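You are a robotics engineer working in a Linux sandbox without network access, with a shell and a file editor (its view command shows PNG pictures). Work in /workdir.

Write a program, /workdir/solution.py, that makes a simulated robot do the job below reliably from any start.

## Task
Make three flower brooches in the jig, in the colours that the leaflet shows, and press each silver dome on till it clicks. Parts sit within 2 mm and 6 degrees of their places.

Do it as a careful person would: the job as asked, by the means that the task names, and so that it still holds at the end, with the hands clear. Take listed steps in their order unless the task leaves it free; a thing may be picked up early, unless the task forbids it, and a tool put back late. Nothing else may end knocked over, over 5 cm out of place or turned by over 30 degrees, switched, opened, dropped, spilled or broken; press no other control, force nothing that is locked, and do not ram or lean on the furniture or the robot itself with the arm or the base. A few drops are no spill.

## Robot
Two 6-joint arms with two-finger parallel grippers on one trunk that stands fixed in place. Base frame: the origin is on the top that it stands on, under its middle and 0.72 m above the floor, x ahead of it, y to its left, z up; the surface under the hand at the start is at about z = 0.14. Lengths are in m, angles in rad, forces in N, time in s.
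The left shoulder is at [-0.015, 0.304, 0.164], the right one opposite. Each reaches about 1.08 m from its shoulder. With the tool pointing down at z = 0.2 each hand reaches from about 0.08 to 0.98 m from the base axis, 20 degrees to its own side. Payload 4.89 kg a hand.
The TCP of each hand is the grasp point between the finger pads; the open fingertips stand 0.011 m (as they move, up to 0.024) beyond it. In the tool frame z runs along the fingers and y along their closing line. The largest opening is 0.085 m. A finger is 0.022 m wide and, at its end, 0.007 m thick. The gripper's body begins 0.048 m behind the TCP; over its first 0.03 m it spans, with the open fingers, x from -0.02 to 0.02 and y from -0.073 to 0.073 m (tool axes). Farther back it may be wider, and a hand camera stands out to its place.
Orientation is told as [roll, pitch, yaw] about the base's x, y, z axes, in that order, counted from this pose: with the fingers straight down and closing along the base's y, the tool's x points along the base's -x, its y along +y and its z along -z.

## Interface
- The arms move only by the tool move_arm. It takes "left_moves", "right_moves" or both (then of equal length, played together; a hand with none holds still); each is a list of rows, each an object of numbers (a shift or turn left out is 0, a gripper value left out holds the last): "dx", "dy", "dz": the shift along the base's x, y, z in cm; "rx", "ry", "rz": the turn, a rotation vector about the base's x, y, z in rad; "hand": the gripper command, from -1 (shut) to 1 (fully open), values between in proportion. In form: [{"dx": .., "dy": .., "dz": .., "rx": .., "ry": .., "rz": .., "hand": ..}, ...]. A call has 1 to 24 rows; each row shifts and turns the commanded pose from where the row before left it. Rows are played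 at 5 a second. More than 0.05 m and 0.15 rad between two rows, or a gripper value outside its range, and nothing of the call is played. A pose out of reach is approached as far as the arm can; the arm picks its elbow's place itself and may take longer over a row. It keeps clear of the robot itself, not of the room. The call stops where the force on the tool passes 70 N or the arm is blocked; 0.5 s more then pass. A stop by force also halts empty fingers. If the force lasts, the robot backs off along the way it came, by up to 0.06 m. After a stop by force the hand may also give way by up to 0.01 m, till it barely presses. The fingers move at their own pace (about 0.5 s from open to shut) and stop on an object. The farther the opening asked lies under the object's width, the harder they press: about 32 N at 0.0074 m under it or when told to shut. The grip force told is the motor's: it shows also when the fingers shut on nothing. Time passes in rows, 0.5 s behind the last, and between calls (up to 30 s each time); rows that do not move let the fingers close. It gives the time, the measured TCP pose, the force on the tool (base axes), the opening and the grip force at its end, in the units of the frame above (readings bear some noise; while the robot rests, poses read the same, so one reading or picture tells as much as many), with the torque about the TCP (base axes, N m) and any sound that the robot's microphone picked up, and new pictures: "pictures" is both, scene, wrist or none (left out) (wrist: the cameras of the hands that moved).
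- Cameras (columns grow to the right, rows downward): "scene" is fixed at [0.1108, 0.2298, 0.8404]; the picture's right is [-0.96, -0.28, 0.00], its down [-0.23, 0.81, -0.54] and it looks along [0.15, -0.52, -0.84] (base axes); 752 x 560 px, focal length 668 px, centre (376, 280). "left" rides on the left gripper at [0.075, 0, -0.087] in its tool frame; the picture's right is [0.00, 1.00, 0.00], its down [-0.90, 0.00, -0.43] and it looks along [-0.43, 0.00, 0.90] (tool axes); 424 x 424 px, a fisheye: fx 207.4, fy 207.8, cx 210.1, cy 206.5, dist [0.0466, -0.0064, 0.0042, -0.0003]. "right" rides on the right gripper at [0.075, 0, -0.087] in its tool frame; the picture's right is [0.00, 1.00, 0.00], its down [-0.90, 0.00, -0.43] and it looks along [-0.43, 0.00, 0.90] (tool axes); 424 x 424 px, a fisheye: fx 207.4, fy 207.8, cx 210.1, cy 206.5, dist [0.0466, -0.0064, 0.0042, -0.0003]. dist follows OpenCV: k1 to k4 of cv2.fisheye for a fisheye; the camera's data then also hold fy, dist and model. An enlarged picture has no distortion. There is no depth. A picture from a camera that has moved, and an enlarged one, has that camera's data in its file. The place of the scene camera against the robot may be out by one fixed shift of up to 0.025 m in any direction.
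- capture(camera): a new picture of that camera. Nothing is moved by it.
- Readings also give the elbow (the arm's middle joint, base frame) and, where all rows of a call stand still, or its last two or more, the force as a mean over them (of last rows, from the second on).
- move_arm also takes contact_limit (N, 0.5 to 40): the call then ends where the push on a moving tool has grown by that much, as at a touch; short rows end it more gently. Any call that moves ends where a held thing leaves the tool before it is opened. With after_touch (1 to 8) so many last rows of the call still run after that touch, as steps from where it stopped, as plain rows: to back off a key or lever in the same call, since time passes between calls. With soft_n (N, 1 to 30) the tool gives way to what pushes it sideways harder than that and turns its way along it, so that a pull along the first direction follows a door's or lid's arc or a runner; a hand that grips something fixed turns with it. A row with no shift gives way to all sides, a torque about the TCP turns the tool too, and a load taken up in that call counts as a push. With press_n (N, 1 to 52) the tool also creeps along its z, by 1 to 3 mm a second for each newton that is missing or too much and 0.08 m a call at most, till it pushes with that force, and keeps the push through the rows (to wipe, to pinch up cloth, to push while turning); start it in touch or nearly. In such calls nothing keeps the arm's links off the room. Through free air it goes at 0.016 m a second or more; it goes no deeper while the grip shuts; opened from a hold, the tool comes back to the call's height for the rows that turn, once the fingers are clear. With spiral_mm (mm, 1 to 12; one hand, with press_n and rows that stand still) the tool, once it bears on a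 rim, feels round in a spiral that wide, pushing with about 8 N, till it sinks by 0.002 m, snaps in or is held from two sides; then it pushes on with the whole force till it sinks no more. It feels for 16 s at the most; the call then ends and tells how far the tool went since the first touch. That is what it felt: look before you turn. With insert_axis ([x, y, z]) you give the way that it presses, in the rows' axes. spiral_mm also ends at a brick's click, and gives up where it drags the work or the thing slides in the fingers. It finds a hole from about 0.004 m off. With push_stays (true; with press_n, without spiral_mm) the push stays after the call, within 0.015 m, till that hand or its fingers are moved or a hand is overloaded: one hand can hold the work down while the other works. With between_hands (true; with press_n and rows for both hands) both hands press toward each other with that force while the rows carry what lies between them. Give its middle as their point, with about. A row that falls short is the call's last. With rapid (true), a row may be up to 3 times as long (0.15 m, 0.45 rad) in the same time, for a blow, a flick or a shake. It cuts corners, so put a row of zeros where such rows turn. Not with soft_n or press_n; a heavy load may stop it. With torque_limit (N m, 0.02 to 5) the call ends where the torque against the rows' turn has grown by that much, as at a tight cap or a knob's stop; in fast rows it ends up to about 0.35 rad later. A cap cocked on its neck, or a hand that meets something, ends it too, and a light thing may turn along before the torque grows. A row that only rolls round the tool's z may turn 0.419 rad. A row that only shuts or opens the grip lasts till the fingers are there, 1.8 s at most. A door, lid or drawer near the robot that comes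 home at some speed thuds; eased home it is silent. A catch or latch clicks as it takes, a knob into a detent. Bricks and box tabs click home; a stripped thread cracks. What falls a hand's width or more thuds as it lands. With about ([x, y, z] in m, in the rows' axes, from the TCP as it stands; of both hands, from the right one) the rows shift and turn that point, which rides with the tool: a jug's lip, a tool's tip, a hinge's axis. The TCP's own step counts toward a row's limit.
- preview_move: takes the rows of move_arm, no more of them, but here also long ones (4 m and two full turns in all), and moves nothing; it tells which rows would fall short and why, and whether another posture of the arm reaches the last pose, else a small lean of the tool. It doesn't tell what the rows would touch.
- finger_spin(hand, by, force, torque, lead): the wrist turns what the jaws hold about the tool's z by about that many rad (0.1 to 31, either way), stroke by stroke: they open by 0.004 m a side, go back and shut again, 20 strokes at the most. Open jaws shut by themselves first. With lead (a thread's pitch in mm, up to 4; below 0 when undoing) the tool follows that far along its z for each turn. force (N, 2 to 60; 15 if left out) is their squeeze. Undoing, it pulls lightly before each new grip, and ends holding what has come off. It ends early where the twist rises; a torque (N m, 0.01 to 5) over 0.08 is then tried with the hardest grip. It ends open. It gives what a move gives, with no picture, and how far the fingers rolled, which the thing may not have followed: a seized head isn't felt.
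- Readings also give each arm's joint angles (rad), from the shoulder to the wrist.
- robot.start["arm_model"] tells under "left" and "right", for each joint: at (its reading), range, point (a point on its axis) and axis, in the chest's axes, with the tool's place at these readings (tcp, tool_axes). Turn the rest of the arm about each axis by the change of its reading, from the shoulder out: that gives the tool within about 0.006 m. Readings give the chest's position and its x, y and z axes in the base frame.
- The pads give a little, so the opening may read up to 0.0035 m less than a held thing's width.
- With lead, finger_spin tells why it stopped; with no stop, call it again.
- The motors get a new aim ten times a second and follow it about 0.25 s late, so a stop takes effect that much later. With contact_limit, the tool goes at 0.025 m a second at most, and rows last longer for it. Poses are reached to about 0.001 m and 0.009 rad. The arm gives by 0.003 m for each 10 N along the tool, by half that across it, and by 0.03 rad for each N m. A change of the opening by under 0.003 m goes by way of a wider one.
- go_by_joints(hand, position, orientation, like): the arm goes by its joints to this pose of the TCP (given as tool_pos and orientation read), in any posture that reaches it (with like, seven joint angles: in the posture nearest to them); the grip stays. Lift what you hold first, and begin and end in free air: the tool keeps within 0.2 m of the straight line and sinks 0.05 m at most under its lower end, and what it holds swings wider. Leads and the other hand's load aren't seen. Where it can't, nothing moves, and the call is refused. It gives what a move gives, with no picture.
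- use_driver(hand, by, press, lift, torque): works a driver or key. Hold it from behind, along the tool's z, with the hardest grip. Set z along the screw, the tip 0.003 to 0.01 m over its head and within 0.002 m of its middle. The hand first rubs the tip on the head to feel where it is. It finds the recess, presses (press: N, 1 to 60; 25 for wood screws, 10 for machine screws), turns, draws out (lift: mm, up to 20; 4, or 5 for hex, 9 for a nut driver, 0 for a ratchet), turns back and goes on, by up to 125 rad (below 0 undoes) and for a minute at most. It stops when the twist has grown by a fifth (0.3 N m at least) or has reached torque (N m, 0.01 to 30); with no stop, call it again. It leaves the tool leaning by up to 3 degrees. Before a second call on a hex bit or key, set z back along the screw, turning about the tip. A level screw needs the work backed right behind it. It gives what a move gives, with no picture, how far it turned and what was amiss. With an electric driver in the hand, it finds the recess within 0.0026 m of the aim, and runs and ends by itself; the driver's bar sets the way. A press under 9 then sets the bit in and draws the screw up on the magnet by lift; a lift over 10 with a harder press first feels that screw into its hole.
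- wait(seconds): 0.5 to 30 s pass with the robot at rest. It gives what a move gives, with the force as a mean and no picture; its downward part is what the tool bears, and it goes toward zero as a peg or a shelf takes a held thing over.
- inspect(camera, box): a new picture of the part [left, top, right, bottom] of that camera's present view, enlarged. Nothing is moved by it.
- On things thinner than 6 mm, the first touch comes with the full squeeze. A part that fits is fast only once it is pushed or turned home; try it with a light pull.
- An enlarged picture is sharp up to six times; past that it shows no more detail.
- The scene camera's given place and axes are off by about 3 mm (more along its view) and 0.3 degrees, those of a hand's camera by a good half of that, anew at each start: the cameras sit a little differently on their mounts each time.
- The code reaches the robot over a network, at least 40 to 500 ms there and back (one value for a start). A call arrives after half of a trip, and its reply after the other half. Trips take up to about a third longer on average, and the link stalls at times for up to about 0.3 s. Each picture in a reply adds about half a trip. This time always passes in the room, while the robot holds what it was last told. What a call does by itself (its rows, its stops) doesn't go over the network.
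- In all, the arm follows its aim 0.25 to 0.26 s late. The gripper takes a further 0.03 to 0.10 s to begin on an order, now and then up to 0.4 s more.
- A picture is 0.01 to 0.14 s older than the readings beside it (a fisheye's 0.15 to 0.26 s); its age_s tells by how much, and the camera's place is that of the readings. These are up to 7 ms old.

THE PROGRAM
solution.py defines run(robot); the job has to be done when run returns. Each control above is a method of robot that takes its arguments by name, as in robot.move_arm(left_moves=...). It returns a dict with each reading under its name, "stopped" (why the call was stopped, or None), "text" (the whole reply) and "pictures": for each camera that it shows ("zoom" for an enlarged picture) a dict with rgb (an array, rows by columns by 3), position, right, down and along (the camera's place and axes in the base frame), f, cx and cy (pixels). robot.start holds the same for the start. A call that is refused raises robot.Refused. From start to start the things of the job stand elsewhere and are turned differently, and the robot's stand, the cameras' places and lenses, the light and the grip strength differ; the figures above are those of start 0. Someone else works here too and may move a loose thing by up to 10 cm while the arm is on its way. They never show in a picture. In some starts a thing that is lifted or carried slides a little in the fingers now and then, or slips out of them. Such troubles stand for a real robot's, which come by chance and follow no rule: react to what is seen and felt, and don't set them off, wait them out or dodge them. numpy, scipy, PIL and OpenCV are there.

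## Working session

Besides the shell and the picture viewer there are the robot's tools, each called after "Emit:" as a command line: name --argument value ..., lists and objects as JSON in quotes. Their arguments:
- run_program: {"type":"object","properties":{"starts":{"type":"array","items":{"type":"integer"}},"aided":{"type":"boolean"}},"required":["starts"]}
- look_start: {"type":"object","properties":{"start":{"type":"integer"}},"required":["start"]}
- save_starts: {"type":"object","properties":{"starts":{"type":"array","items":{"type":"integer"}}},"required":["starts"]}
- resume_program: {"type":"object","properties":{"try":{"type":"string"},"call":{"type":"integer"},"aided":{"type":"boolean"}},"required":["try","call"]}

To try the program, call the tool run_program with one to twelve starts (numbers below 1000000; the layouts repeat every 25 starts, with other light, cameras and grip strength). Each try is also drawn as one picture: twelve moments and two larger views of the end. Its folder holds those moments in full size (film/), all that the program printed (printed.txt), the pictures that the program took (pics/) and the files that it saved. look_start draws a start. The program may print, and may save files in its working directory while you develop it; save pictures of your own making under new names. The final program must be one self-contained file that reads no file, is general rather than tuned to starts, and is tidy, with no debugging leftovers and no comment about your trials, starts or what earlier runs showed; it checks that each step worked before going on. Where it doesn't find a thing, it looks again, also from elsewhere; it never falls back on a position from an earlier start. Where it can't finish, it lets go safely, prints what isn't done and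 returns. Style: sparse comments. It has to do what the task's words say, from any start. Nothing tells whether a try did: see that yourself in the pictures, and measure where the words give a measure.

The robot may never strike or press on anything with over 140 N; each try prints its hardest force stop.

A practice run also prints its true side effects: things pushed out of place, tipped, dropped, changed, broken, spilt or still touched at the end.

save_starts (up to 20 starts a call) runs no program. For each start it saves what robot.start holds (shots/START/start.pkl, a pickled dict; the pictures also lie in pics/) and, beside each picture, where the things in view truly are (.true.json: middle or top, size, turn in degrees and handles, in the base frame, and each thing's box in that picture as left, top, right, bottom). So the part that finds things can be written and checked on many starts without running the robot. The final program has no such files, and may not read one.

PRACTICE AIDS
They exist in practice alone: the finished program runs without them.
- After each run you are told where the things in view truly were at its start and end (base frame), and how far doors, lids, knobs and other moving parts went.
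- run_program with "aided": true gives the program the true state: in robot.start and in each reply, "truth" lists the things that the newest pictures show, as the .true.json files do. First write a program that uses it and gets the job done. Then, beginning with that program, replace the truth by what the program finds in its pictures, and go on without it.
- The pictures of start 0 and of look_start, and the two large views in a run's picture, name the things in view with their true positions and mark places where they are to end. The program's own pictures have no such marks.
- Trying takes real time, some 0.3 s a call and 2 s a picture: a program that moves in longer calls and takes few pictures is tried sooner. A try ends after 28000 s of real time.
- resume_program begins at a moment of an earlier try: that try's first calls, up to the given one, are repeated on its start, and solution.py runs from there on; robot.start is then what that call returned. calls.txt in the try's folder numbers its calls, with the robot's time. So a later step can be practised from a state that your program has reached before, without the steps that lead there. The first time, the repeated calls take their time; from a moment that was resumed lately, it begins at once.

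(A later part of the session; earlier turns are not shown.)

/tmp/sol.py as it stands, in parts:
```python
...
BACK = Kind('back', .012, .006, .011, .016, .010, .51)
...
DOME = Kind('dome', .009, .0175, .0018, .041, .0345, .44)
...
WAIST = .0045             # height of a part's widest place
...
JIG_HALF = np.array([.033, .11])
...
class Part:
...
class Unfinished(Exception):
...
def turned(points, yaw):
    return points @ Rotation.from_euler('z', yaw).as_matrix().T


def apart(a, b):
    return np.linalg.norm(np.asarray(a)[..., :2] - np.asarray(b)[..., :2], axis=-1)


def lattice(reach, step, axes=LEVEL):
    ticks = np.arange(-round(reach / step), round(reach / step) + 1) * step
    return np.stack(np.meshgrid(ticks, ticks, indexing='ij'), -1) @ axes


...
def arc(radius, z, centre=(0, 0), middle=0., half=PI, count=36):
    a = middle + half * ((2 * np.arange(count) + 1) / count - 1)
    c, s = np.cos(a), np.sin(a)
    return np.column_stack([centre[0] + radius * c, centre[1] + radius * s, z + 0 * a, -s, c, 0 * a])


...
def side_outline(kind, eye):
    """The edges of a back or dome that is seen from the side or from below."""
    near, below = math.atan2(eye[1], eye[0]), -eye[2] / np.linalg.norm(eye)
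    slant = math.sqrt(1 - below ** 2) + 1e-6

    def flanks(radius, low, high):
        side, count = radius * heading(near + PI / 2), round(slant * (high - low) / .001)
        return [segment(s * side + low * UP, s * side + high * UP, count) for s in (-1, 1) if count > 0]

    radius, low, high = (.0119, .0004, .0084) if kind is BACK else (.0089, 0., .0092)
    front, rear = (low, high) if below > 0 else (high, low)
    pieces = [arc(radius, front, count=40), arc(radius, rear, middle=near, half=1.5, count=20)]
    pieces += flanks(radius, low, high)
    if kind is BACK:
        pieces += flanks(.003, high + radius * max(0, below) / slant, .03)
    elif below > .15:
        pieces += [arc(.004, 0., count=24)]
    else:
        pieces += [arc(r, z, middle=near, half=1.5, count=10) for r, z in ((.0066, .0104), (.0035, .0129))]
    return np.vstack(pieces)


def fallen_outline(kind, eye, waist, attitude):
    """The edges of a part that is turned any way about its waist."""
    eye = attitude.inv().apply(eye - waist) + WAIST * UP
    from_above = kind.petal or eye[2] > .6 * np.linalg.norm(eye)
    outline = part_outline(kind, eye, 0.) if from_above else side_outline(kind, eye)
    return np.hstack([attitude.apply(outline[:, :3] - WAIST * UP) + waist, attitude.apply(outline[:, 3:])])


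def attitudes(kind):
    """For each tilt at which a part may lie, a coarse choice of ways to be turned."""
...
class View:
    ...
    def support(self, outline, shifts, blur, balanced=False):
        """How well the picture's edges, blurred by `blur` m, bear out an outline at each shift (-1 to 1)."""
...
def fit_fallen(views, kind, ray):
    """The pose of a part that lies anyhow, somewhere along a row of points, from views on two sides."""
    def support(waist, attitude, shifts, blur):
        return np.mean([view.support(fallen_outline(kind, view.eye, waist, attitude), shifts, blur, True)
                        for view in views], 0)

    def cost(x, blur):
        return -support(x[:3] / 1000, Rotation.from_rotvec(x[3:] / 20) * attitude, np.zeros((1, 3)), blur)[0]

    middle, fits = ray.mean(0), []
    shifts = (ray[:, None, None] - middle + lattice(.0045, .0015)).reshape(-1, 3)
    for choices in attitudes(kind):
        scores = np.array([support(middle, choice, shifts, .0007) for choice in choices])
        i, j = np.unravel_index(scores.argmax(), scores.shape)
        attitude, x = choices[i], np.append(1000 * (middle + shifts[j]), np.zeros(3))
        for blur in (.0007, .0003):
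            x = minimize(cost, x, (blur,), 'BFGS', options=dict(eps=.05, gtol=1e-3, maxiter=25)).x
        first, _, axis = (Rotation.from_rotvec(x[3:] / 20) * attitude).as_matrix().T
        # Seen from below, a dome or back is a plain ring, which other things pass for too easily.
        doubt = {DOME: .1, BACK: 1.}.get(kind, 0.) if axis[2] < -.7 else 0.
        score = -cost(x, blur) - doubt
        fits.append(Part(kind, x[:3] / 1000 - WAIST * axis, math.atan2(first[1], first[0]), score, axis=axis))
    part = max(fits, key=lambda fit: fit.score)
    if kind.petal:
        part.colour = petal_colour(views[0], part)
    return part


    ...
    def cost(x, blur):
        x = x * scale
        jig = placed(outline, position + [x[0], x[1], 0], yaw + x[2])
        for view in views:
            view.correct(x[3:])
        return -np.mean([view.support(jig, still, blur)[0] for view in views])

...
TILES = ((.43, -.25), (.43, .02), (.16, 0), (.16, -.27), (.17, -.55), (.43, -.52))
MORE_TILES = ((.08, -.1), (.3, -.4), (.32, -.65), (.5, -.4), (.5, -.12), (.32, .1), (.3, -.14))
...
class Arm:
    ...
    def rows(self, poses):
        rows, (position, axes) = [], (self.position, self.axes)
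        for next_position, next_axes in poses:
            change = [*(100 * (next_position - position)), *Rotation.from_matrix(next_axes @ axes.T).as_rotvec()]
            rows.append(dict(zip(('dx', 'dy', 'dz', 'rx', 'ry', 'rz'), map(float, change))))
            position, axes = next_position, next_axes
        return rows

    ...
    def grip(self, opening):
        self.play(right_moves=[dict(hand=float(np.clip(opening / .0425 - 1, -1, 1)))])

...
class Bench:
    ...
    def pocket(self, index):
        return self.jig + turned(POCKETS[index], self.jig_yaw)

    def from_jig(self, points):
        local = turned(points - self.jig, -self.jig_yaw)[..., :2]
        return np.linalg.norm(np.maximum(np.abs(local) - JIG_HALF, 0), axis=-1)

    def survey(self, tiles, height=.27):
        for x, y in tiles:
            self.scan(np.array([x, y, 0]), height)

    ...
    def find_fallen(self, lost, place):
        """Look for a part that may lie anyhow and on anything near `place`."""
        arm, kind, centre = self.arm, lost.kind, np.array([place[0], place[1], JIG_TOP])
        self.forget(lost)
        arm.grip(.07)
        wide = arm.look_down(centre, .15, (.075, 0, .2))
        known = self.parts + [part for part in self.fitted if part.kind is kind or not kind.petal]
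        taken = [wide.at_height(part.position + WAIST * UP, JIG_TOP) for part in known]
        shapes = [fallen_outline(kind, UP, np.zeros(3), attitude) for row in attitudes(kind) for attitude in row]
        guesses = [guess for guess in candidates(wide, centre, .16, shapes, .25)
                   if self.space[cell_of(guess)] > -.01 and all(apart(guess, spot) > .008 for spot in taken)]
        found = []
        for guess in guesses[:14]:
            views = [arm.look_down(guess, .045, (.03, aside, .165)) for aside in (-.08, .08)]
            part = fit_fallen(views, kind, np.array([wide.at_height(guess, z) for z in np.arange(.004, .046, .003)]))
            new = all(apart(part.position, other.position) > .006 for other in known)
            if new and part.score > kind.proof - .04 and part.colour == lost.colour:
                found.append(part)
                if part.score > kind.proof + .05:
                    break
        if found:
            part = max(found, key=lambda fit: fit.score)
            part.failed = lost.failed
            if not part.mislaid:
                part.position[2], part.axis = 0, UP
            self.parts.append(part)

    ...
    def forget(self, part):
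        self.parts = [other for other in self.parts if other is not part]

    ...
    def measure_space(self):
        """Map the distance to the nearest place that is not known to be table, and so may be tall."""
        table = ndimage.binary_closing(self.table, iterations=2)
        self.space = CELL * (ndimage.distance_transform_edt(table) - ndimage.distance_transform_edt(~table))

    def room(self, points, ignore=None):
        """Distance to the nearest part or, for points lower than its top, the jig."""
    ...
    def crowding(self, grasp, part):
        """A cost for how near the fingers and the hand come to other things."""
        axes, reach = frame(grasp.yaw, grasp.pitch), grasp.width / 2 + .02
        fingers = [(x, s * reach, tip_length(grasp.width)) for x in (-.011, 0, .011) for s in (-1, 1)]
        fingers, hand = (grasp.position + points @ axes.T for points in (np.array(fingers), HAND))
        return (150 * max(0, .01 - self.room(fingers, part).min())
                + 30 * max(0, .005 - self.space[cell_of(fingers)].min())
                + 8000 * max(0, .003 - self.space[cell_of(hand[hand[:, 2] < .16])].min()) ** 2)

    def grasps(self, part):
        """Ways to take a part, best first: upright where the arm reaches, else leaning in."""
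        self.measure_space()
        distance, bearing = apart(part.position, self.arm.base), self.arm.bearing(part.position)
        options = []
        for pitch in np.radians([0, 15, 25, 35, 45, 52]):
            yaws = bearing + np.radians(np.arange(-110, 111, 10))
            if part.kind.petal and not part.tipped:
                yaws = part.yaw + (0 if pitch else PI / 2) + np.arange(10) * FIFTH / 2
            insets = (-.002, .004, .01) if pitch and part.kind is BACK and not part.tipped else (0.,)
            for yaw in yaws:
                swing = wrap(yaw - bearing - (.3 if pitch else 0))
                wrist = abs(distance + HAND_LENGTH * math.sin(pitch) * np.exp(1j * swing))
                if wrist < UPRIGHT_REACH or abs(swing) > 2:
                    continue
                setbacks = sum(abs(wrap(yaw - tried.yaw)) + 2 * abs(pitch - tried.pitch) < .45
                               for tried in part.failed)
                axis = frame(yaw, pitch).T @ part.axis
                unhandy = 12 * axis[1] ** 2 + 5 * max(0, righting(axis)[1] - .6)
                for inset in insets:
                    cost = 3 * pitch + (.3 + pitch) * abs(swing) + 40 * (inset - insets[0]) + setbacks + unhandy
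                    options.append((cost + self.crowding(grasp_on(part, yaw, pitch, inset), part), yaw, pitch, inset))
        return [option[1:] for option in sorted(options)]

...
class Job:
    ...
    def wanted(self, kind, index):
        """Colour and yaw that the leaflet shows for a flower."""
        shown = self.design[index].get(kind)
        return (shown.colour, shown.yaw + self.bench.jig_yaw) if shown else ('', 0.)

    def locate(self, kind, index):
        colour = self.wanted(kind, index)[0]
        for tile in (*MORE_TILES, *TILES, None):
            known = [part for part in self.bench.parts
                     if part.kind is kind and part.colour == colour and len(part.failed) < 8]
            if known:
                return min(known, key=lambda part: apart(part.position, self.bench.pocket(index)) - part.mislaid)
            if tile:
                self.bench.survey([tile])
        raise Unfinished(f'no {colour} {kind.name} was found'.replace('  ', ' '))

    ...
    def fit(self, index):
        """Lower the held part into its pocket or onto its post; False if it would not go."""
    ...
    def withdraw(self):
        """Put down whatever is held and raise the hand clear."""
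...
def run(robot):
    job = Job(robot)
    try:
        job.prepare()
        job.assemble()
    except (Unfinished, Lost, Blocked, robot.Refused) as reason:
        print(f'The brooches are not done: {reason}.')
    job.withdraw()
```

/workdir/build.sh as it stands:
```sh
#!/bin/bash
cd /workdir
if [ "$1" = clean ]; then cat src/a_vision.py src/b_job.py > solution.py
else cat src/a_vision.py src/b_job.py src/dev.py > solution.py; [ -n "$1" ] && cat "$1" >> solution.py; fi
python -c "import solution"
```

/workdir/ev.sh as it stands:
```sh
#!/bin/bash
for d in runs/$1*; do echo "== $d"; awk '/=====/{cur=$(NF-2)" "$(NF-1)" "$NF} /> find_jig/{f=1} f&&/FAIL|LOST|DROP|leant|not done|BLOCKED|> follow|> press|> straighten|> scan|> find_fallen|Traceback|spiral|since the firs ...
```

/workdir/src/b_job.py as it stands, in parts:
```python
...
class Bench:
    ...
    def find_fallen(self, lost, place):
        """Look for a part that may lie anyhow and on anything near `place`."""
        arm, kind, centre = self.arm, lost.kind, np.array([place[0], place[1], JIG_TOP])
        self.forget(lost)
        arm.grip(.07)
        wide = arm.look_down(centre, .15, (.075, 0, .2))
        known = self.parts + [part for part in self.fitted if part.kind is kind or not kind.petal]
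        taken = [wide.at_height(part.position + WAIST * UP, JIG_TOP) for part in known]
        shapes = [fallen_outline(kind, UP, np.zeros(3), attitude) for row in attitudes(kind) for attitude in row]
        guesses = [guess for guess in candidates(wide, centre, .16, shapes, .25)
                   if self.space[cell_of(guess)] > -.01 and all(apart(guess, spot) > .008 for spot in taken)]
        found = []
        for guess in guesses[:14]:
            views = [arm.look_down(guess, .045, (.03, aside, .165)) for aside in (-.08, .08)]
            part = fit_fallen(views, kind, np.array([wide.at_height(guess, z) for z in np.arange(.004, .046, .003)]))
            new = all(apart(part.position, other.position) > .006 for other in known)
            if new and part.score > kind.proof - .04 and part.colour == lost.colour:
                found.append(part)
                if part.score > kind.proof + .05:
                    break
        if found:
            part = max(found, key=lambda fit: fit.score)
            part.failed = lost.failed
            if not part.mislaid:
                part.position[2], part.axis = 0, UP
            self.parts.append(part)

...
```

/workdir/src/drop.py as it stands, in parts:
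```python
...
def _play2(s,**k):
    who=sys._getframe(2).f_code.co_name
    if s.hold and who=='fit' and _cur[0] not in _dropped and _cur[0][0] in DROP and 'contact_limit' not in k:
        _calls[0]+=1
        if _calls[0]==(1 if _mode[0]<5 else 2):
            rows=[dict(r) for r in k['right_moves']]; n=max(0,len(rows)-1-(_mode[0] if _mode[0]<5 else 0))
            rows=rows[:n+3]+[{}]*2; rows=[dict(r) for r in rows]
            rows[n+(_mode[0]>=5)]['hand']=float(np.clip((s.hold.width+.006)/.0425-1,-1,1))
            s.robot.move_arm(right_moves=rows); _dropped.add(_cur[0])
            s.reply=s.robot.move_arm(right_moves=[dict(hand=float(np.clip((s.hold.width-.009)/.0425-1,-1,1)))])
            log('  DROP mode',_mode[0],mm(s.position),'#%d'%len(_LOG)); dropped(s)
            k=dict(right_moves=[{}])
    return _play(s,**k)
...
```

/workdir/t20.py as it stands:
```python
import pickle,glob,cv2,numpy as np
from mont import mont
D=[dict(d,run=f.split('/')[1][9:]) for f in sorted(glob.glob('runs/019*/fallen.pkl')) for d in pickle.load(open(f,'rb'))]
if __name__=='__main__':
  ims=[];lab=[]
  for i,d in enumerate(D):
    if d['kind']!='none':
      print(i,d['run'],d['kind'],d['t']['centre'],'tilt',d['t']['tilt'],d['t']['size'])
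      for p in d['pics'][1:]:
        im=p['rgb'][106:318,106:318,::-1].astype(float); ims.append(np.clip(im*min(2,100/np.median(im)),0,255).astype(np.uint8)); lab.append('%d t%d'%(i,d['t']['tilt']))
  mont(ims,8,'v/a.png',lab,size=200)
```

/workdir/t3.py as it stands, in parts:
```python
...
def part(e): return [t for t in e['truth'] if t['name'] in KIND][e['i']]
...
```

```bash
cd /workdir; cp src/a_vision.py old/a_v2.py; cp src/b_job.py old/b_v2.py; python - <<'E'
def sub(f,a,b):
    s=open(f).read(); assert s.count(a)==1,(a,s.count(a)); open(f,'w').write(s.replace(a,b))
A,B='src/a_vision.py','src/b_job.py'
s=open(A).read()
i=s.index("    radius, low, high = (.0119, .0004, .0084) if kind is BACK"); j=s.index("def fallen_outline")
s=s[:i]+'''    def near_half(radius, z, count):
        return arc(radius, z, middle=near, half=1.55, count=count)

    if kind is BACK:
        front, rear = (.0004, .0084) if below > 0 else (.0084, .0004)
        return np.vstack([arc(.0119, front, count=40), near_half(.0119, rear, 20), *flanks(.0119, .0004, .0084),
                          *flanks(.003, .0084 + .0119 * max(0, below) / slant, .03)])
    if below > .1:
        rings = [arc(.009, 0, count=46), arc(.004, 0, count=24), near_half(.0086, .009, 20)]
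    else:
        steps = (.0078, .0102), (.0066, .0104), (.0059, .0114), (.0035, .0129)
        rings = [near_half(.009, 0, 26)] + [near_half(*step, 12) for step in steps]
    return np.vstack(rings + 2 * flanks(.009, 0, .008))


'''+s[j:]
i=s.index("    middle, fits = ray.mean(0), []"); j=s.index("    part = max(fits, key=lambda fit: fit.score)\n    if kind.petal:")
s=s[:i]+'''    middle, seeds, fits = ray.mean(0), [], []
    shifts = (ray[:, None, None] - middle + lattice(.005, .001)).reshape(-1, 3)
    for choices in attitudes(kind):
        scores = np.array([support(middle, choice, shifts, .0007) for choice in choices])
        seeds += [(choices[i], middle + shifts[scores[i].argmax()]) for i in np.argsort(-scores.max(1))[:3]]
    for attitude, waist in seeds:
        x = np.append(1000 * waist, np.zeros(3))
        for blur in (.0007, .0003):
            x = minimize(cost, x, (blur,), 'BFGS', options=dict(eps=.05, gtol=1e-3, maxiter=25)).x
        first, _, axis = (Rotation.from_rotvec(x[3:] / 20) * attitude).as_matrix().T
        # Seen from below, a dome or back is a plain ring, which other things pass for too easily.
        doubt = {DOME: .1, BACK: 1.}.get(kind, 0.) if axis[2] < -.7 else 0.
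        score = -cost(x, blur) - doubt
        fits.append(Part(kind, x[:3] / 1000 - WAIST * axis, math.atan2(first[1], first[0]), score, axis=axis))
'''+s[j:]
open(A,'w').write(s)
sub(B,"np.arange(.004, .046, .003)]))","np.arange(.004, .046, .002)]))")
sub(B,"""            if new and part.score > kind.proof - .04 and part.colour == lost.colour:
""","""            least = kind.proof - (.13 if self.room(part.position * [1, 1, 0]) > .02 else .04)
            if new and part.score > least and part.colour == lost.colour:
""")
sub(B,"""        local = turned(points - self.jig, -self.jig_yaw)[..., :2]
        return np.linalg.norm(np.maximum(np.abs(local) - JIG_HALF, 0), axis=-1)
""","""        \"\"\"Distance to the jig's outline, below zero inside it.\"\"\"
        beyond = np.abs(turned(points - self.jig, -self.jig_yaw)[..., :2]) - JIG_HALF
        return np.linalg.norm(np.maximum(beyond, 0), axis=-1) + np.minimum(beyond.max(-1), 0)
""")
sub(B,"""        return (150 * max(0, .01 - self.room(fingers, part).min())
""","""        room = self.room(fingers, part).min()
        return (150 * max(0, .01 - room) + 400 * max(0, -room)
""")
sub(B,"""            insets = (-.002, .004, .01) if pitch and part.kind is BACK and not part.tipped else (0.,)
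""","""            insets = (0, -.004, .004) if part.tipped else (-.002, .004, .01) if pitch and part.kind is BACK else (0,)
""")
sub(B,"40 * (inset - insets[0])","40 * abs(inset - insets[0])")
sub(B,"""        colour = self.wanted(kind, index)[0]
        for tile in (*MORE_TILES, *TILES, None):
            known = [part for part in self.bench.parts
                     if part.kind is kind and part.colour == colour and len(part.failed) < 8]
            if known:
                return min(known, key=lambda part: apart(part.position, self.bench.pocket(index)) - part.mislaid)
            if tile:
                self.bench.survey([tile])
""","""        bench, colour = self.bench, self.wanted(kind, index)[0]
        searches = [partial(bench.survey, [tile]) for tile in MORE_TILES + TILES]
        searches += [partial(bench.find_fallen, Part(kind, np.zeros(3), 0., 0., colour), tile) for tile in TILES]
        for search in (*searches, None):
            known = [part for part in bench.parts
                     if part.kind is kind and part.colour == colour and len(part.failed) < 8]
            if known:
                return min(known, key=lambda part: apart(part.position, bench.pocket(index)) - part.mislaid)
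            if search:
                search()
""")
sub(B,"""        self.forget(lost)
        arm.grip(.07)
""","""        self.forget(lost)
        self.measure_space()
        arm.grip(.07)
""")
sub(B,"""    job.withdraw()
""","""    with suppress(robot.Refused):
        job.withdraw()
""")
sub('src/drop.py',"rows=rows[:n+3]+[{}]*2;","n=min(n,19); rows=rows[:n+3]+[{}]*2;")
E
cat src/a_vision.py src/b_job.py > /tmp/sol.py; awk 'length>120' /tmp/sol.py; time python t21.py | grep -v none
```

```text
 0 back | back s0.70 tilt   0 TRUE   0 err [-1  0 -3] rank 1/16 d1
 4 back | back s0.66 tilt 131 TRUE 128 err [-1 -1 -4] rank 8/22 d9
 5 back | back s0.56 tilt  92 TRUE  90 err [-1 -1 -2] rank 2/24 d13
11 back | back s0.59 tilt  91 TRUE  90 err [ 1 -1 -1] rank 3/20 d11
12 back | back s0.63 tilt 116 TRUE 113 err [ 1  0 -1] rank 0/14 d9
13 back | back s0.65 tilt   1 TRUE   0 err [ 2  0 -2] rank 1/25 d1
20 back | back s0.64 tilt   0 TRUE   0 err [ 0 -1  0] rank 2/19 d5
22 back | back s0.57 tilt  66 TRUE  66 err [ 0 -1  1] rank 16/25 d17
25 back | back s0.66 tilt   0 TRUE   0 err [ 0  0 -3] rank 0/24 d4
30 back | back s0.62 tilt   0 TRUE   0 err [ 1  0 -1] rank 0/30 d2
34 back | back s0.58 tilt   1 TRUE   0 err [ 2  0 -1] rank 0/22 d2
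35 back | back s0.62 tilt   0 TRUE   0 err [1 0 0] rank 3/32 d5
 1 dome | dome s0.71 tilt   1 TRUE   0 err [-1 -1 -1] rank 0/16 d1
 2 dome | dome s0.53 tilt  91 TRUE  90 err [-1 -1 -2] rank 2/12 d4
 3 dome | dome s0.58 tilt 135 TRUE 135 err [-1 -1 -2] rank 7/16 d3
10 dome | dome s0.59 tilt 135 TRUE 135 err [1 0 0] rank 7/23 d3
14 dome | dome s0.55 tilt 135 TRUE 135 err [1 0 0] rank 2/20 d2
15 dome | dome s0.35 tilt  58 TRUE 135 err [-3 -4 -5] rank 4/22 d9
21 dome | dome s0.38 tilt 124 TRUE  90 err [ 4 -5 -6] rank 0/13 d7
23 dome | dome s0.61 tilt   1 TRUE   0 err [ 1 -1 -3] rank 3/26 d4
24 dome | dome s0.69 tilt 179 TRUE 180 err [ 1 -1 -1] rank 0/18 d2
31 dome | dome s0.69 tilt 134 TRUE 135 err [2 1 0] rank 0/26 d3
32 dome | dome s0.70 tilt 177 TRUE 180 err [1 0 0] rank 1/22 d1
33 dome | dome s0.53 tilt 136 TRUE 136 err [2 0 0] rank 15/20 d6
real	3m41.314s
user	6m34.548s
sys	0m0.683s
```

```bash
cd /workdir; sed -i 's/lattice(.005, .001)).reshape/lattice(.008, .001)).reshape/' src/a_vision.py; sed -i 's/guesses\[:14\]/guesses[:20]/' src/b_job.py; ./build.sh
```

```text
(no output)
```

Emit:
run_program --starts '[27,103,205,308,411,513,616,724]'

```text
start 27: the simulator could not run this start; take another

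start 103: the simulator could not run this start; take another

start 205: the simulator could not run this start; take another

start 308: the simulator could not run this start; take another

start 411: the simulator could not run this start; take another

start 513: the simulator could not run this start; take another

start 616: the simulator could not run this start; take another

start 724: the simulator could not run this start; take another
```

```bash
cd /workdir; ls runs | tail -10; ls -la runs/021* 2>/dev/null | head -30; df -h /workdir /tmp | cat; free -m; ps aux --sort=-%cpu | head -5
```

```text
018_start21
018_start7
019_start15
019_start21
019_start23
019_start3
020_start15
020_start2
020_start21
020_start7
Filesystem      Size  Used Avail Use% Mounted on
/dev/vda        252G  2.0G   80G   3% /
/dev/vda        252G  2.0G   80G   3% /
               total        used        free      shared  buff/cache   available
Mem:            3984         342        3594          13         272        3642
Swap:              0           0           0
USER       PID %CPU %MEM    VSZ   RSS TTY      STAT START   TIME COMMAND
root         1  0.3  0.3  66232 13824 ?        S<Ll 12:21   0:14 /process_api --firecracker-init --addr 0.0.0.0:2024 --max-ws-buffer-size 32768 --block-local-connections --log-vsock-port 5002 --control-vsock-port 5001 --listen-vsock-port 2024 --tcp-readiness-only --auth-required
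root      1866  0.2  0.0      0     0 ?        I    13:28   0:00 [kdamond.0]
```

Emit:
run_program --starts '[28]'

```text
start 28: the program ran to its end; ended at 697 s after 488 calls; force stops 0; side effects: none; picture: runs/022_start28/film.png
truly, at the start (base frame, m): brooch back middle [0.381, -0.185, 0.016], turned -38.0 degrees; large flower button middle [0.299, -0.071, 0.004], turned -19.0 degrees; small flower button middle [0.203, -0.427, 0.004], turned 68.0 degrees; brooch back middle [0.206, -0.042, 0.016], turned -100.0 degrees; large flower button middle [0.228, -0.248, 0.004], turned 92.0 degrees; small flower button middle [0.401, -0.437, 0.004], turned -147.0 degrees; brooch back middle [0.235, -0.351, 0.016], turned 51.0 degrees; large flower button middle [0.18, -0.165, 0.004], turned 110.0 degrees; small flower button middle [0.274, -0.504, 0.004], turned -77.0 degrees; centre dome middle [0.412, -0.287, 0.006], turned -36.0 degrees; centre dome middle [0.402, -0.091, 0.006], turned -35.0 degrees; centre dome middle [0.267, -0.419, 0.006], turned 67.0 degrees; press spindle middle [0.425, 0.095, 0.044], turned -180.0 degrees; thumb nut middle [0.41, 0.0, 0.008], turned -180.0 degrees; spindle block middle [0.425, 0.095, 0.02], turned -90.0 degrees; press leaflet middle [0.619, 0.245, 0.133], turned -90.0 degrees
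truly, at the end (base frame, m): brooch back middle [0.334, -0.429, 0.026], turned -73.0 degrees; large flower button middle [0.334, -0.281, 0.023], turned -87.0 degrees; small flower button middle [0.334, -0.279, 0.031], turned 57.0 degrees; brooch back middle [0.334, -0.279, 0.026], turned -176.0 degrees; large flower button middle [0.334, -0.354, 0.023], turned 54.0 degrees; small flower button middle [0.333, -0.355, 0.031], turned -162.0 degrees; brooch back middle [0.334, -0.355, 0.026], turned 29.0 degrees; large flower button middle [0.335, -0.429, 0.023], turned 54.0 degrees; small flower button middle [0.334, -0.43, 0.031], turned -90.0 degrees; centre dome middle [0.334, -0.355, 0.041], turned -57.0 degrees; centre dome middle [0.334, -0.279, 0.041], turned -75.0 degrees; centre dome middle [0.334, -0.429, 0.041], turned 62.0 degrees; brooch jig middle [0.327, -0.355, 0.008], turned -90.0 degrees; brooch leaflet middle [0.612, -0.33, 0.133], turned -85.0 degrees; press bridge middle [0.42, 0.425, 0.01], turned -90.0 degrees; ram plate middle [0.335, 0.425, 0.006], turned -90.0 degrees
truly, parts that move: top chest drawer slides from 0 (shut) to 313 (open) mm: 0 at the start, 0 to 0 on the way, 0 at the end
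calls 488 pics 122 cpu 16 layers [4, 4, 4]
```

Emit:
run_program --starts '[52,105,208,311,413,516,624,731]'

```text
start 52: the program ran to its end; ended at 651 s after 543 calls; force stops 0; side effects: none; picture: runs/023_start52/film.png
truly, at the start (base frame, m): brooch back middle [0.312, -0.144, 0.016], turned -31.0 degrees; large flower button middle [0.416, -0.221, 0.004], turned 19.0 degrees; small flower button middle [0.17, -0.387, 0.004], turned 4.0 degrees; brooch back middle [0.166, -0.136, 0.016], turned 177.0 degrees; large flower button middle [0.445, -0.107, 0.004], turned -178.0 degrees; small flower button middle [0.327, -0.555, 0.004], turned -176.0 degrees; brooch back middle [0.141, -0.184, 0.016], turned -36.0 degrees; large flower button middle [0.139, -0.311, 0.004], turned 70.0 degrees; small flower button middle [0.209, -0.577, 0.004], turned -176.0 degrees; centre dome middle [0.423, -0.353, 0.006], turned -156.0 degrees; centre dome middle [0.476, -0.19, 0.006], turned -73.0 degrees; centre dome middle [0.217, -0.49, 0.006], turned -13.0 degrees; press spindle middle [0.425, 0.095, 0.044], turned 180.0 degrees; thumb nut middle [0.41, 0.0, 0.008], turned 180.0 degrees; thumb nut middle [0.335, 0.0, 0.008], turned 180.0 degrees; upper die middle [0.33, 0.075, 0.017], turned -90.0 degrees
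truly, at the end (base frame, m): brooch back middle [0.333, -0.43, 0.026], turned -80.0 degrees; large flower button middle [0.334, -0.281, 0.023], turned -18.0 degrees; small flower button middle [0.334, -0.281, 0.031], turned -18.0 degrees; brooch back middle [0.333, -0.281, 0.026], turned 104.0 degrees; large flower button middle [0.333, -0.354, 0.023], turned 124.0 degrees; small flower button middle [0.333, -0.355, 0.031], turned -165.0 degrees; brooch back middle [0.334, -0.355, 0.026], turned -107.0 degrees; large flower button middle [0.334, -0.429, 0.023], turned 52.0 degrees; small flower button middle [0.333, -0.431, 0.031], turned -93.0 degrees; centre dome middle [0.333, -0.43, 0.041], turned -171.0 degrees; centre dome middle [0.333, -0.281, 0.041], turned -73.0 degrees; centre dome middle [0.334, -0.355, 0.041], turned 6.0 degrees; brooch jig middle [0.326, -0.355, 0.008], turned -90.0 degrees; brooch leaflet middle [0.611, -0.32, 0.133], turned -92.0 degrees; press bridge middle [0.42, 0.425, 0.01], turned -90.0 degrees; ram plate middle [0.335, 0.425, 0.006], turned -90.0 degrees
calls 543 pics 114 cpu 15 layers [4, 4, 4]

start 105: the program ran to its end; ended at 545 s after 428 calls; force stops 0; side effects: none; picture: runs/023_start105/film.png
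truly, at the start (base frame, m): brooch back middle [0.184, -0.01, 0.016], turned 72.0 degrees; large flower button middle [0.357, -0.021, 0.004], turned 80.0 degrees; small flower button middle [0.403, -0.473, 0.004], turned -94.0 degrees; brooch back middle [0.308, -0.089, 0.016], turned 18.0 degrees; large flower button middle [0.448, -0.35, 0.004], turned 145.0 degrees; small flower button middle [0.238, -0.356, 0.004], turned 53.0 degrees; brooch back middle [0.238, -0.202, 0.016], turned 42.0 degrees; large flower button middle [0.225, -0.13, 0.004], turned -107.0 degrees; small flower button middle [0.278, -0.428, 0.004], turned 63.0 degrees; centre dome middle [0.451, -0.058, 0.006], turned -94.0 degrees; centre dome middle [0.207, -0.256, 0.006], turned -80.0 degrees; centre dome middle [0.446, -0.215, 0.006], turned 123.0 degrees; thumb nut middle [0.41, 0.1, 0.008], turned -180.0 degrees; brooch leaflet middle [0.614, -0.181, 0.133], turned -89.0 degrees; press spindle middle [0.425, 0.195, 0.044], turned -180.0 degrees; thumb nut middle [0.335, 0.1, 0.008], turned -180.0 degrees
truly, at the end (base frame, m): brooch back middle [0.334, -0.181, 0.026], turned -6.0 degrees; large flower button middle [0.335, -0.18, 0.023], turned 52.0 degrees; small flower button middle [0.334, -0.182, 0.031], turned -89.0 degrees; brooch back middle [0.333, -0.255, 0.026], turned -35.0 degrees; large flower button middle [0.333, -0.254, 0.023], turned 125.0 degrees; small flower button middle [0.334, -0.254, 0.031], turned 53.0 degrees; brooch back middle [0.333, -0.33, 0.026], turned -9.0 degrees; large flower button middle [0.332, -0.331, 0.023], turned -162.0 degrees; small flower button middle [0.333, -0.33, 0.031], turned 54.0 degrees; centre dome middle [0.334, -0.181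, 0.041], turned -127.0 degrees; centre dome middle [0.333, -0.255, 0.041], turned -133.0 degrees; centre dome middle [0.333, -0.33, 0.041], turned 97.0 degrees; brooch jig middle [0.327, -0.255, 0.008], turned -90.0 degrees; brooch leaflet middle [0.614, -0.181, 0.133], turned -89.0 degrees; press bridge middle [0.42, 0.525, 0.01], turned -90.0 degrees; ram plate middle [0.335, 0.525, 0.006], turned -90.0 degrees
calls 428 pics 107 cpu 14 layers [4, 4, 4]

start 208: the program ran to its end; ended at 667 s after 472 calls; force stops 0; side effects: none; picture: runs/023_start208/film.png
truly, at the start (base frame, m): brooch back middle [0.246, -0.361, 0.016], turned -57.0 degrees; large flower button middle [0.567, -0.018, 0.004], turned 29.0 degrees; small flower button middle [0.3, -0.401, 0.004], turned 0.0 degrees; brooch back middle [0.363, -0.42, 0.016], turned 136.0 degrees; large flower button middle [0.423, -0.133, 0.004], turned -42.0 degrees; small flower button middle [0.219, -0.28, 0.004], turned -176.0 degrees; brooch back middle [0.106, -0.308, 0.016], turned 176.0 degrees; large flower button middle [0.326, -0.012, 0.004], turned -175.0 degrees; small flower button middle [0.213, -0.204, 0.004], turned -159.0 degrees; centre dome middle [0.421, -0.289, 0.006], turned -143.0 degrees; centre dome middle [0.427, -0.21, 0.006], turned -36.0 degrees; centre dome middle [0.104, -0.169, 0.006], turned -7.0 degrees; thumb nut middle [0.41, 0.1, 0.008], turned -180.0 degrees; thumb nut middle [0.335, 0.1, 0.008], turned -180.0 degrees; press spindle middle [0.425, 0.195, 0.044], turned -180.0 degrees; die ring middle [0.255, 0.105, 0.011], turned -90.0 degrees
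truly, at the end (base frame, m): brooch back middle [0.333, -0.255, 0.026], turned -81.0 degrees; large flower button middle [0.333, -0.181, 0.023], turned -90.0 degrees; small flower button middle [0.334, -0.18, 0.031], turned -18.0 degrees; brooch back middle [0.334, -0.33, 0.026], turned 136.0 degrees; large flower button middle [0.333, -0.257, 0.023], turned -92.0 degrees; small flower button middle [0.333, -0.255, 0.031], turned 122.0 degrees; brooch back middle [0.333, -0.18, 0.026], turned 146.0 degrees; large flower button middle [0.333, -0.33, 0.023], turned 125.0 degrees; small flower button middle [0.333, -0.331, 0.031], turned -163.0 degrees; centre dome middle [0.334, -0.33, 0.041], turned -162.0 degrees; centre dome middle [0.333, -0.255, 0.041], turned -73.0 degrees; centre dome middle [0.333, -0.18, 0.041], turned -87.0 degrees; brooch jig middle [0.327, -0.255, 0.008], turned -90.0 degrees; brooch leaflet middle [0.616, -0.3, 0.133], turned -92.0 degrees; press bridge middle [0.42, 0.525, 0.01], turned -90.0 degrees; ram plate middle [0.335, 0.525, 0.006], turned -90.0 degrees
calls 472 pics 115 cpu 29 layers [4, 4, 4]

start 311: the program ran to its end; ended at 553 s after 479 calls; force stops 0; side effects: none; picture: runs/023_start311/film.png
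truly, at the start (base frame, m): brooch back middle [0.24, -0.282, 0.016], turned -119.0 degrees; large flower button middle [0.46, -0.113, 0.004], turned -164.0 degrees; small flower button middle [0.413, -0.308, 0.004], turned -83.0 degrees; brooch back middle [0.382, -0.169, 0.016], turned -144.0 degrees; large flower button middle [0.26, -0.169, 0.004], turned -169.0 degrees; small flower button middle [0.25, -0.546, 0.004], turned -151.0 degrees; brooch back middle [0.218, -0.437, 0.016], turned 93.0 degrees; large flower button middle [0.058, -0.253, 0.004], turned 54.0 degrees; small flower button middle [0.447, -0.387, 0.004], turned -99.0 degrees; centre dome middle [0.332, -0.154, 0.006], turned 50.0 degrees; centre dome middle [0.185, -0.508, 0.006], turned -108.0 degrees; centre dome middle [0.348, -0.597, 0.006], turned -21.0 degrees; press spindle middle [0.425, 0.095, 0.044], turned 180.0 degrees; thumb nut middle [0.41, 0.0, 0.008], turned 180.0 degrees; thumb nut middle [0.335, 0.0, 0.008], turned 180.0 degrees; upper die middle [0.33, 0.075, 0.017], turned -90.0 degrees
truly, at the end (base frame, m): brooch back middle [0.334, -0.281, 0.026], turned -159.0 degrees; large flower button middle [0.333, -0.281, 0.023], turned -162.0 degrees; small flower button middle [0.334, -0.282, 0.031], turned -90.0 degrees; brooch back middle [0.334, -0.354, 0.026], turned 168.0 degrees; large flower button middle [0.333, -0.354, 0.023], turned 124.0 degrees; small flower button middle [0.333, -0.355, 0.031], turned -164.0 degrees; brooch back middle [0.334, -0.43, 0.026], turned 102.0 degrees; large flower button middle [0.335, -0.43, 0.023], turned -15.0 degrees; small flower button middle [0.334, -0.431, 0.031], turned -88.0 degrees; centre dome middle [0.334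, -0.354, 0.041], turned 6.0 degrees; centre dome middle [0.334, -0.43, 0.041], turned -75.0 degrees; centre dome middle [0.334, -0.281, 0.041], turned 20.0 degrees; brooch jig middle [0.327, -0.355, 0.008], turned -90.0 degrees; brooch leaflet middle [0.628, -0.35, 0.133], turned -90.0 degrees; press bridge middle [0.42, 0.425, 0.01], turned -90.0 degrees; ram plate middle [0.335, 0.425, 0.006], turned -90.0 degrees
calls 479 pics 114 cpu 15 layers [4, 4, 4]

start 413: the program ran to its end; ended at 638 s after 503 calls; force stops 0; side effects: none; picture: runs/023_start413/film.png
truly, at the start (base frame, m): brooch back middle [0.251, -0.322, 0.016], turned -79.0 degrees; large flower button middle [0.431, -0.191, 0.004], turned -4.0 degrees; small flower button middle [0.118, -0.214, 0.004], turned 64.0 degrees; brooch back middle [0.082, -0.314, 0.016], turned 162.0 degrees; large flower button middle [0.184, 0.028, 0.004], turned -110.0 degrees; small flower button middle [0.316, -0.49, 0.004], turned 85.0 degrees; brooch back middle [0.371, -0.412, 0.016], turned 17.0 degrees; large flower button middle [0.284, -0.026, 0.004], turned 136.0 degrees; small flower button middle [0.179, -0.51, 0.004], turned -127.0 degrees; centre dome middle [0.239, -0.229, 0.006], turned 60.0 degrees; centre dome middle [0.17, -0.231, 0.006], turned -76.0 degrees; centre dome middle [0.485, -0.036, 0.006], turned -2.0 degrees; thumb nut middle [0.41, 0.1, 0.008], turned -180.0 degrees; thumb nut middle [0.335, 0.1, 0.008], turned -180.0 degrees; brooch jig middle [0.327, -0.255, 0.008], turned -90.0 degrees; press spindle middle [0.425, 0.195, 0.044], turned -180.0 degrees
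truly, at the end (base frame, m): brooch back middle [0.335, -0.254, 0.026], turned -107.0 degrees; large flower button middle [0.336, -0.181, 0.023], turned -19.0 degrees; small flower button middle [0.335, -0.18, 0.031], turned 53.0 degrees; brooch back middle [0.335, -0.181, 0.026], turned 131.0 degrees; large flower button middle [0.334, -0.255, 0.023], turned -162.0 degrees; small flower button middle [0.334, -0.254, 0.031], turned 126.0 degrees; brooch back middle [0.334, -0.329, 0.026], turned 12.0 degrees; large flower button middle [0.334, -0.329, 0.023], turned 123.0 degrees; small flower button middle [0.334, -0.33, 0.031], turned -92.0 degrees; centre dome middle [0.334, -0.329, 0.041], turned 11.0 degrees; centre dome middle [0.335, -0.254, 0.041], turned -139.0 degrees; centre dome middle [0.335, -0.181, 0.041], turned -24.0 degrees; brooch jig middle [0.327, -0.255, 0.008], turned -90.0 degrees; brooch leaflet middle [0.62, -0.248, 0.133], turned -92.0 degrees; press bridge middle [0.42, 0.525, 0.01], turned -90.0 degrees; ram plate middle [0.335, 0.525, 0.006], turned -90.0 degrees
calls 503 pics 119 cpu 15 layers [4, 4, 4]

start 516: the program ran to its end; ended at 539 s after 433 calls; force stops 0; side effects: none; picture: runs/023_start516/film.png
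truly, at the start (base frame, m): brooch back middle [0.173, -0.145, 0.016], turned -96.0 degrees; large flower button middle [0.346, -0.078, 0.004], turned -158.0 degrees; small flower button middle [0.246, -0.493, 0.004], turned -169.0 degrees; brooch back middle [0.484, -0.313, 0.016], turned 113.0 degrees; large flower button middle [0.46, -0.037, 0.004], turned -180.0 degrees; small flower button middle [0.162, -0.479, 0.004], turned 139.0 degrees; brooch back middle [0.339, -0.402, 0.016], turned -142.0 degrees; large flower button middle [0.234, -0.129, 0.004], turned 65.0 degrees; small flower button middle [0.198, -0.301, 0.004], turned 34.0 degrees; centre dome middle [0.391, -0.355, 0.006], turned -48.0 degrees; centre dome middle [0.422, -0.146, 0.006], turned -115.0 degrees; centre dome middle [0.18, -0.351, 0.006], turned -116.0 degrees; thumb nut middle [0.41, 0.1, 0.008], turned -180.0 degrees; press spindle middle [0.425, 0.195, 0.044], turned -180.0 degrees; brooch leaflet middle [0.619, -0.255, 0.133], turned -90.0 degrees; thumb nut middle [0.335, 0.1, 0.008], turned -180.0 degrees
truly, at the end (base frame, m): brooch back middle [0.334, -0.18, 0.026], turned -163.0 degrees; large flower button middle [0.333, -0.179, 0.023], turned 128.0 degrees; small flower button middle [0.333, -0.18, 0.031], turned -160.0 degrees; brooch back middle [0.334, -0.255, 0.026], turned 111.0 degrees; large flower button middle [0.333, -0.254, 0.023], turned 127.0 degrees; small flower button middle [0.333, -0.255, 0.031], turned -161.0 degrees; brooch back middle [0.334, -0.329, 0.026], turned -145.0 degrees; large flower button middle [0.335, -0.33, 0.023], turned -18.0 degrees; small flower button middle [0.335, -0.33, 0.031], turned -19.0 degrees; centre dome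 middle [0.334, -0.329, 0.041], turned -60.0 degrees; centre dome middle [0.334, -0.255, 0.041], turned -152.0 degrees; centre dome middle [0.334, -0.18, 0.041], turned -144.0 degrees; brooch jig middle [0.327, -0.255, 0.008], turned -90.0 degrees; brooch leaflet middle [0.619, -0.255, 0.133], turned -90.0 degrees; press bridge middle [0.42, 0.525, 0.01], turned -90.0 degrees; ram plate middle [0.335, 0.525, 0.006], turned -90.0 degrees
calls 433 pics 115 cpu 15 layers [4, 4, 4]

start 624: the program ran to its end; ended at 632 s after 516 calls; force stops 0; side effects: none; picture: runs/023_start624/film.png
truly, at the start (base frame, m): large flower button middle [0.094, -0.311, 0.004], turned -127.0 degrees; small flower button middle [0.208, -0.324, 0.004], turned -123.0 degrees; brooch back middle [0.28, -0.565, 0.016], turned -8.0 degrees; large flower button middle [0.453, -0.355, 0.004], turned 146.0 degrees; small flower button middle [0.428, -0.456, 0.004], turned -99.0 degrees; brooch back middle [0.317, -0.178, 0.016], turned -113.0 degrees; large flower button middle [0.168, -0.229, 0.004], turned 95.0 degrees; small flower button middle [0.15, -0.565, 0.004], turned 151.0 degrees; centre dome middle [0.398, -0.285, 0.006], turned 132.0 degrees; centre dome middle [0.451, -0.238, 0.006], turned -152.0 degrees; centre dome middle [0.264, -0.488, 0.006], turned -133.0 degrees; press spindle middle [0.425, 0.095, 0.044], turned 180.0 degrees; thumb nut middle [0.41, 0.0, 0.008], turned 180.0 degrees; spindle block middle [0.425, 0.095, 0.02], turned -90.0 degrees; press leaflet middle [0.619, 0.245, 0.133], turned -90.0 degrees; top chest drawer middle [0.473, -0.97, 0.014], slid to 0.0 (shut 0.0, open 0.313)
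truly, at the end (base frame, m): large flower button middle [0.333, -0.279, 0.023], turned 127.0 degrees; small flower button middle [0.333, -0.28, 0.031], turned -161.0 degrees; brooch back middle [0.334, -0.43, 0.026], turned 29.0 degrees; large flower button middle [0.333, -0.355, 0.023], turned -163.0 degrees; small flower button middle [0.334, -0.356, 0.031], turned -91.0 degrees; brooch back middle [0.334, -0.355, 0.026], turned -155.0 degrees; large flower button middle [0.335, -0.43, 0.023], turned 55.0 degrees; small flower button middle [0.334, -0.431, 0.031], turned -164.0 degrees; centre dome middle [0.334, -0.355, 0.041], turned 108.0 degrees; centre dome middle [0.334, -0.28, 0.041], turned -176.0 degrees; centre dome middle [0.334, -0.43, 0.041], turned -117.0 degrees; brooch jig middle [0.327, -0.355, 0.008], turned -90.0 degrees; press bridge middle [0.42, 0.425, 0.01], turned -90.0 degrees; brooch leaflet middle [0.623, -0.415, 0.133], turned -89.0 degrees; ram plate middle [0.335, 0.425, 0.006], turned -90.0 degrees; die spring middle [0.25, 0.45, 0.026], turned -90.0 degrees
truly, parts that move: top chest drawer slides from 0 (shut) to 313 (open) mm: 0 at the start, 0 to 0 on the way, 0 at the end
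calls 516 pics 120 cpu 16 layers [4, 4, 4]

start 731: the program ran to its end; ended at 655 s after 468 calls; force stops 0; side effects: none; picture: runs/023_start731/film.png
truly, at the start (base frame, m): brooch back middle [0.303, -0.083, 0.016], turned 60.0 degrees; large flower button middle [0.432, -0.207, 0.004], turned 81.0 degrees; small flower button middle [0.309, -0.416, 0.004], turned -60.0 degrees; brooch back middle [0.215, -0.453, 0.016], turned 176.0 degrees; large flower button middle [0.438, -0.103, 0.004], turned -122.0 degrees; small flower button middle [0.465, -0.425, 0.004], turned 94.0 degrees; brooch back middle [0.054, -0.162, 0.016], turned 133.0 degrees; large flower button middle [0.315, -0.018, 0.004], turned 83.0 degrees; small flower button middle [0.249, -0.336, 0.004], turned 159.0 degrees; centre dome middle [0.207, -0.095, 0.006], turned 172.0 degrees; centre dome middle [0.361, -0.405, 0.006], turned -112.0 degrees; centre dome middle [0.449, -0.289, 0.006], turned -89.0 degrees; thumb nut middle [0.41, 0.1, 0.008], turned -180.0 degrees; press spindle middle [0.425, 0.195, 0.044], turned -180.0 degrees; thumb nut middle [0.335, 0.1, 0.008], turned -180.0 degrees; brooch leaflet middle [0.621, -0.295, 0.133], turned -90.0 degrees
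truly, at the end (base frame, m): brooch back middle [0.334, -0.255, 0.026], turned 11.0 degrees; large flower button middle [0.334, -0.179, 0.023], turned 52.0 degrees; small flower button middle [0.334, -0.18, 0.031], turned -19.0 degrees; brooch back middle [0.334, -0.33, 0.026], turned -168.0 degrees; large flower button middle [0.332, -0.255, 0.023], turned -160.0 degrees; small flower button middle [0.334, -0.254, 0.031], turned 55.0 degrees; brooch back middle [0.334, -0.18, 0.026], turned 35.0 degrees; large flower button middle [0.335, -0.329, 0.023], turned 53.0 degrees; small flower button middle [0.334, -0.329, 0.031], turned 126.0 degrees; centre dome middle [0.334, -0.18, 0.041], turned 107.0 degrees; centre dome middle [0.334, -0.33, 0.041], turned -109.0 degrees; centre dome middle [0.334, -0.255, 0.041], turned -107.0 degrees; brooch jig middle [0.327, -0.255, 0.008], turned -90.0 degrees; brooch leaflet middle [0.621, -0.295, 0.133], turned -90.0 degrees; press bridge middle [0.42, 0.525, 0.01], turned -90.0 degrees; ram plate middle [0.335, 0.525, 0.006], turned -90.0 degrees
calls 468 pics 106 cpu 14 layers [4, 4, 4]
```

```bash
cd /workdir; ./ev.sh 022; ./ev.sh 023; grep -h "< read_leaflet" runs/02[23]*/out.txt | cut -c1-220; for d in runs/02[23]*; do echo $d $(grep -c snap $d/out.txt); done
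```

```text
== runs/022_start28
  [large flower 2] 314.8  < pick_up FAIL
  [large flower 2] 324.9  > scan ([296.9, -70.6], 0.2)
  [large flower 2] 328.8  < pick_up FAIL
== runs/023_start105
  [dome 2] 524.1  > straighten -3.9312235195573395
== runs/023_start208
  [large flower 2] 306.9  < pick_up LOST [510.4, 20.5, 76.2]
  [large flower 2] 308.1  > find_fallen ('large flower', 'pink', [510.6, 20.3])
== runs/023_start311
  [large flower 0] 192.4  > scan ([80.0, -100.0], 0.27)
  [small flower 2] 406.4  > scan ([417.5, -307.3], 0.2)
  [small flower 2] 407.6  < pick_up FAIL
== runs/023_start413
  [large flower 1] 248.6  < pick_up FAIL
  [large flower 1] 257.0  > scan ([185.7, 29.0], 0.2)
  [large flower 1] 259.3  < pick_up FAIL
== runs/023_start516
  [large flower 0] 157.4  < pick_up FAIL
  [large flower 0] 161.8  > scan ([231.8, -130.6], 0.2)
  [large flower 0] 164.8  < pick_up FAIL
== runs/023_start52
  [back 2] 217.3  < fit FAIL
== runs/023_start624
  [large flower 1] 265.4  < pick_up FAIL
  [large flower 1] 274.1  > scan ([453.4, -355.2], 0.2)
  [large flower 1] 275.4  < pick_up FAIL
  [small flower 0] 426.9  > straighten 3.5990858003803075
== runs/023_start731
  75.4 c67 < read_leaflet [('green', 0.0, 0.76), ('yellow', 0.0, 0.76), ('orange', 0.0, 0.78), ('red', 0.0, 0.75), ('pink', 0.6, 0.79), ('white', 0.9, 0.85)]
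  58.7 c62 < read_leaflet [('green', -0.2, 0.78), ('yellow', 0.7, 0.78), ('orange', -0.2, 0.79), ('red', -0.2, 0.75), ('pink', 0.4, 0.79), ('white', 0.7, 0.86)]
  64.7 c61 < read_leaflet [('green', -0.8, 0.76), ('yellow', -0.2, 0.75), ('orange', -0.2, 0.74), ('red', -0.2, 0.7), ('pink', -0.2, 0.73), ('white', -0.2, 0.77)]
  52.7 c60 < read_leaflet [('green', -0.4, 0.73), ('yellow', 0.5, 0.72), ('orange', 0.2, 0.73), ('red', 0.5, 0.71), ('pink', 0.6, 0.74), ('white', 1.0, 0.78)]
  54.3 c63 < read_leaflet [('green', -0.4, 0.77), ('yellow', 0.2, 0.74), ('orange', -0.4, 0.75), ('red', -0.7, 0.72), ('pink', -1.5, 0.75), ('white', -0.7, 0.8)]
  58.5 c66 < read_leaflet [('green', 0.4, 0.77), ('yellow', 0.7, 0.75), ('orange', 0.4, 0.75), ('red', -0.2, 0.72), ('pink', -0.2, 0.75), ('white', 0.7, 0.8)]
  54.5 c63 < read_leaflet [('green', -0.6, 0.78), ('yellow', -0.9, 0.77), ('orange', -0.6, 0.76), ('red', -0.9, 0.72), ('pink', 0.0, 0.72), ('white', 0.0, 0.77)]
  54.7 c64 < read_leaflet [('green', -0.2, 0.75), ('yellow', 0.7, 0.73), ('orange', 0.4, 0.75), ('red', 0.7, 0.74), ('pink', 0.8, 0.77), ('white', 1.3, 0.83)]
  65.9 c61 < read_leaflet [('green', 0.4, 0.75), ('yellow', -0.2, 0.74), ('orange', -0.2, 0.76), ('red', -0.2, 0.74), ('pink', 0.4, 0.77), ('white', -0.2, 0.83)]
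runs/022_start28 3
runs/023_start105 3
runs/023_start208 3
runs/023_start311 3
runs/023_start413 3
runs/023_start516 3
runs/023_start52 3
runs/023_start624 3
runs/023_start731 3
```

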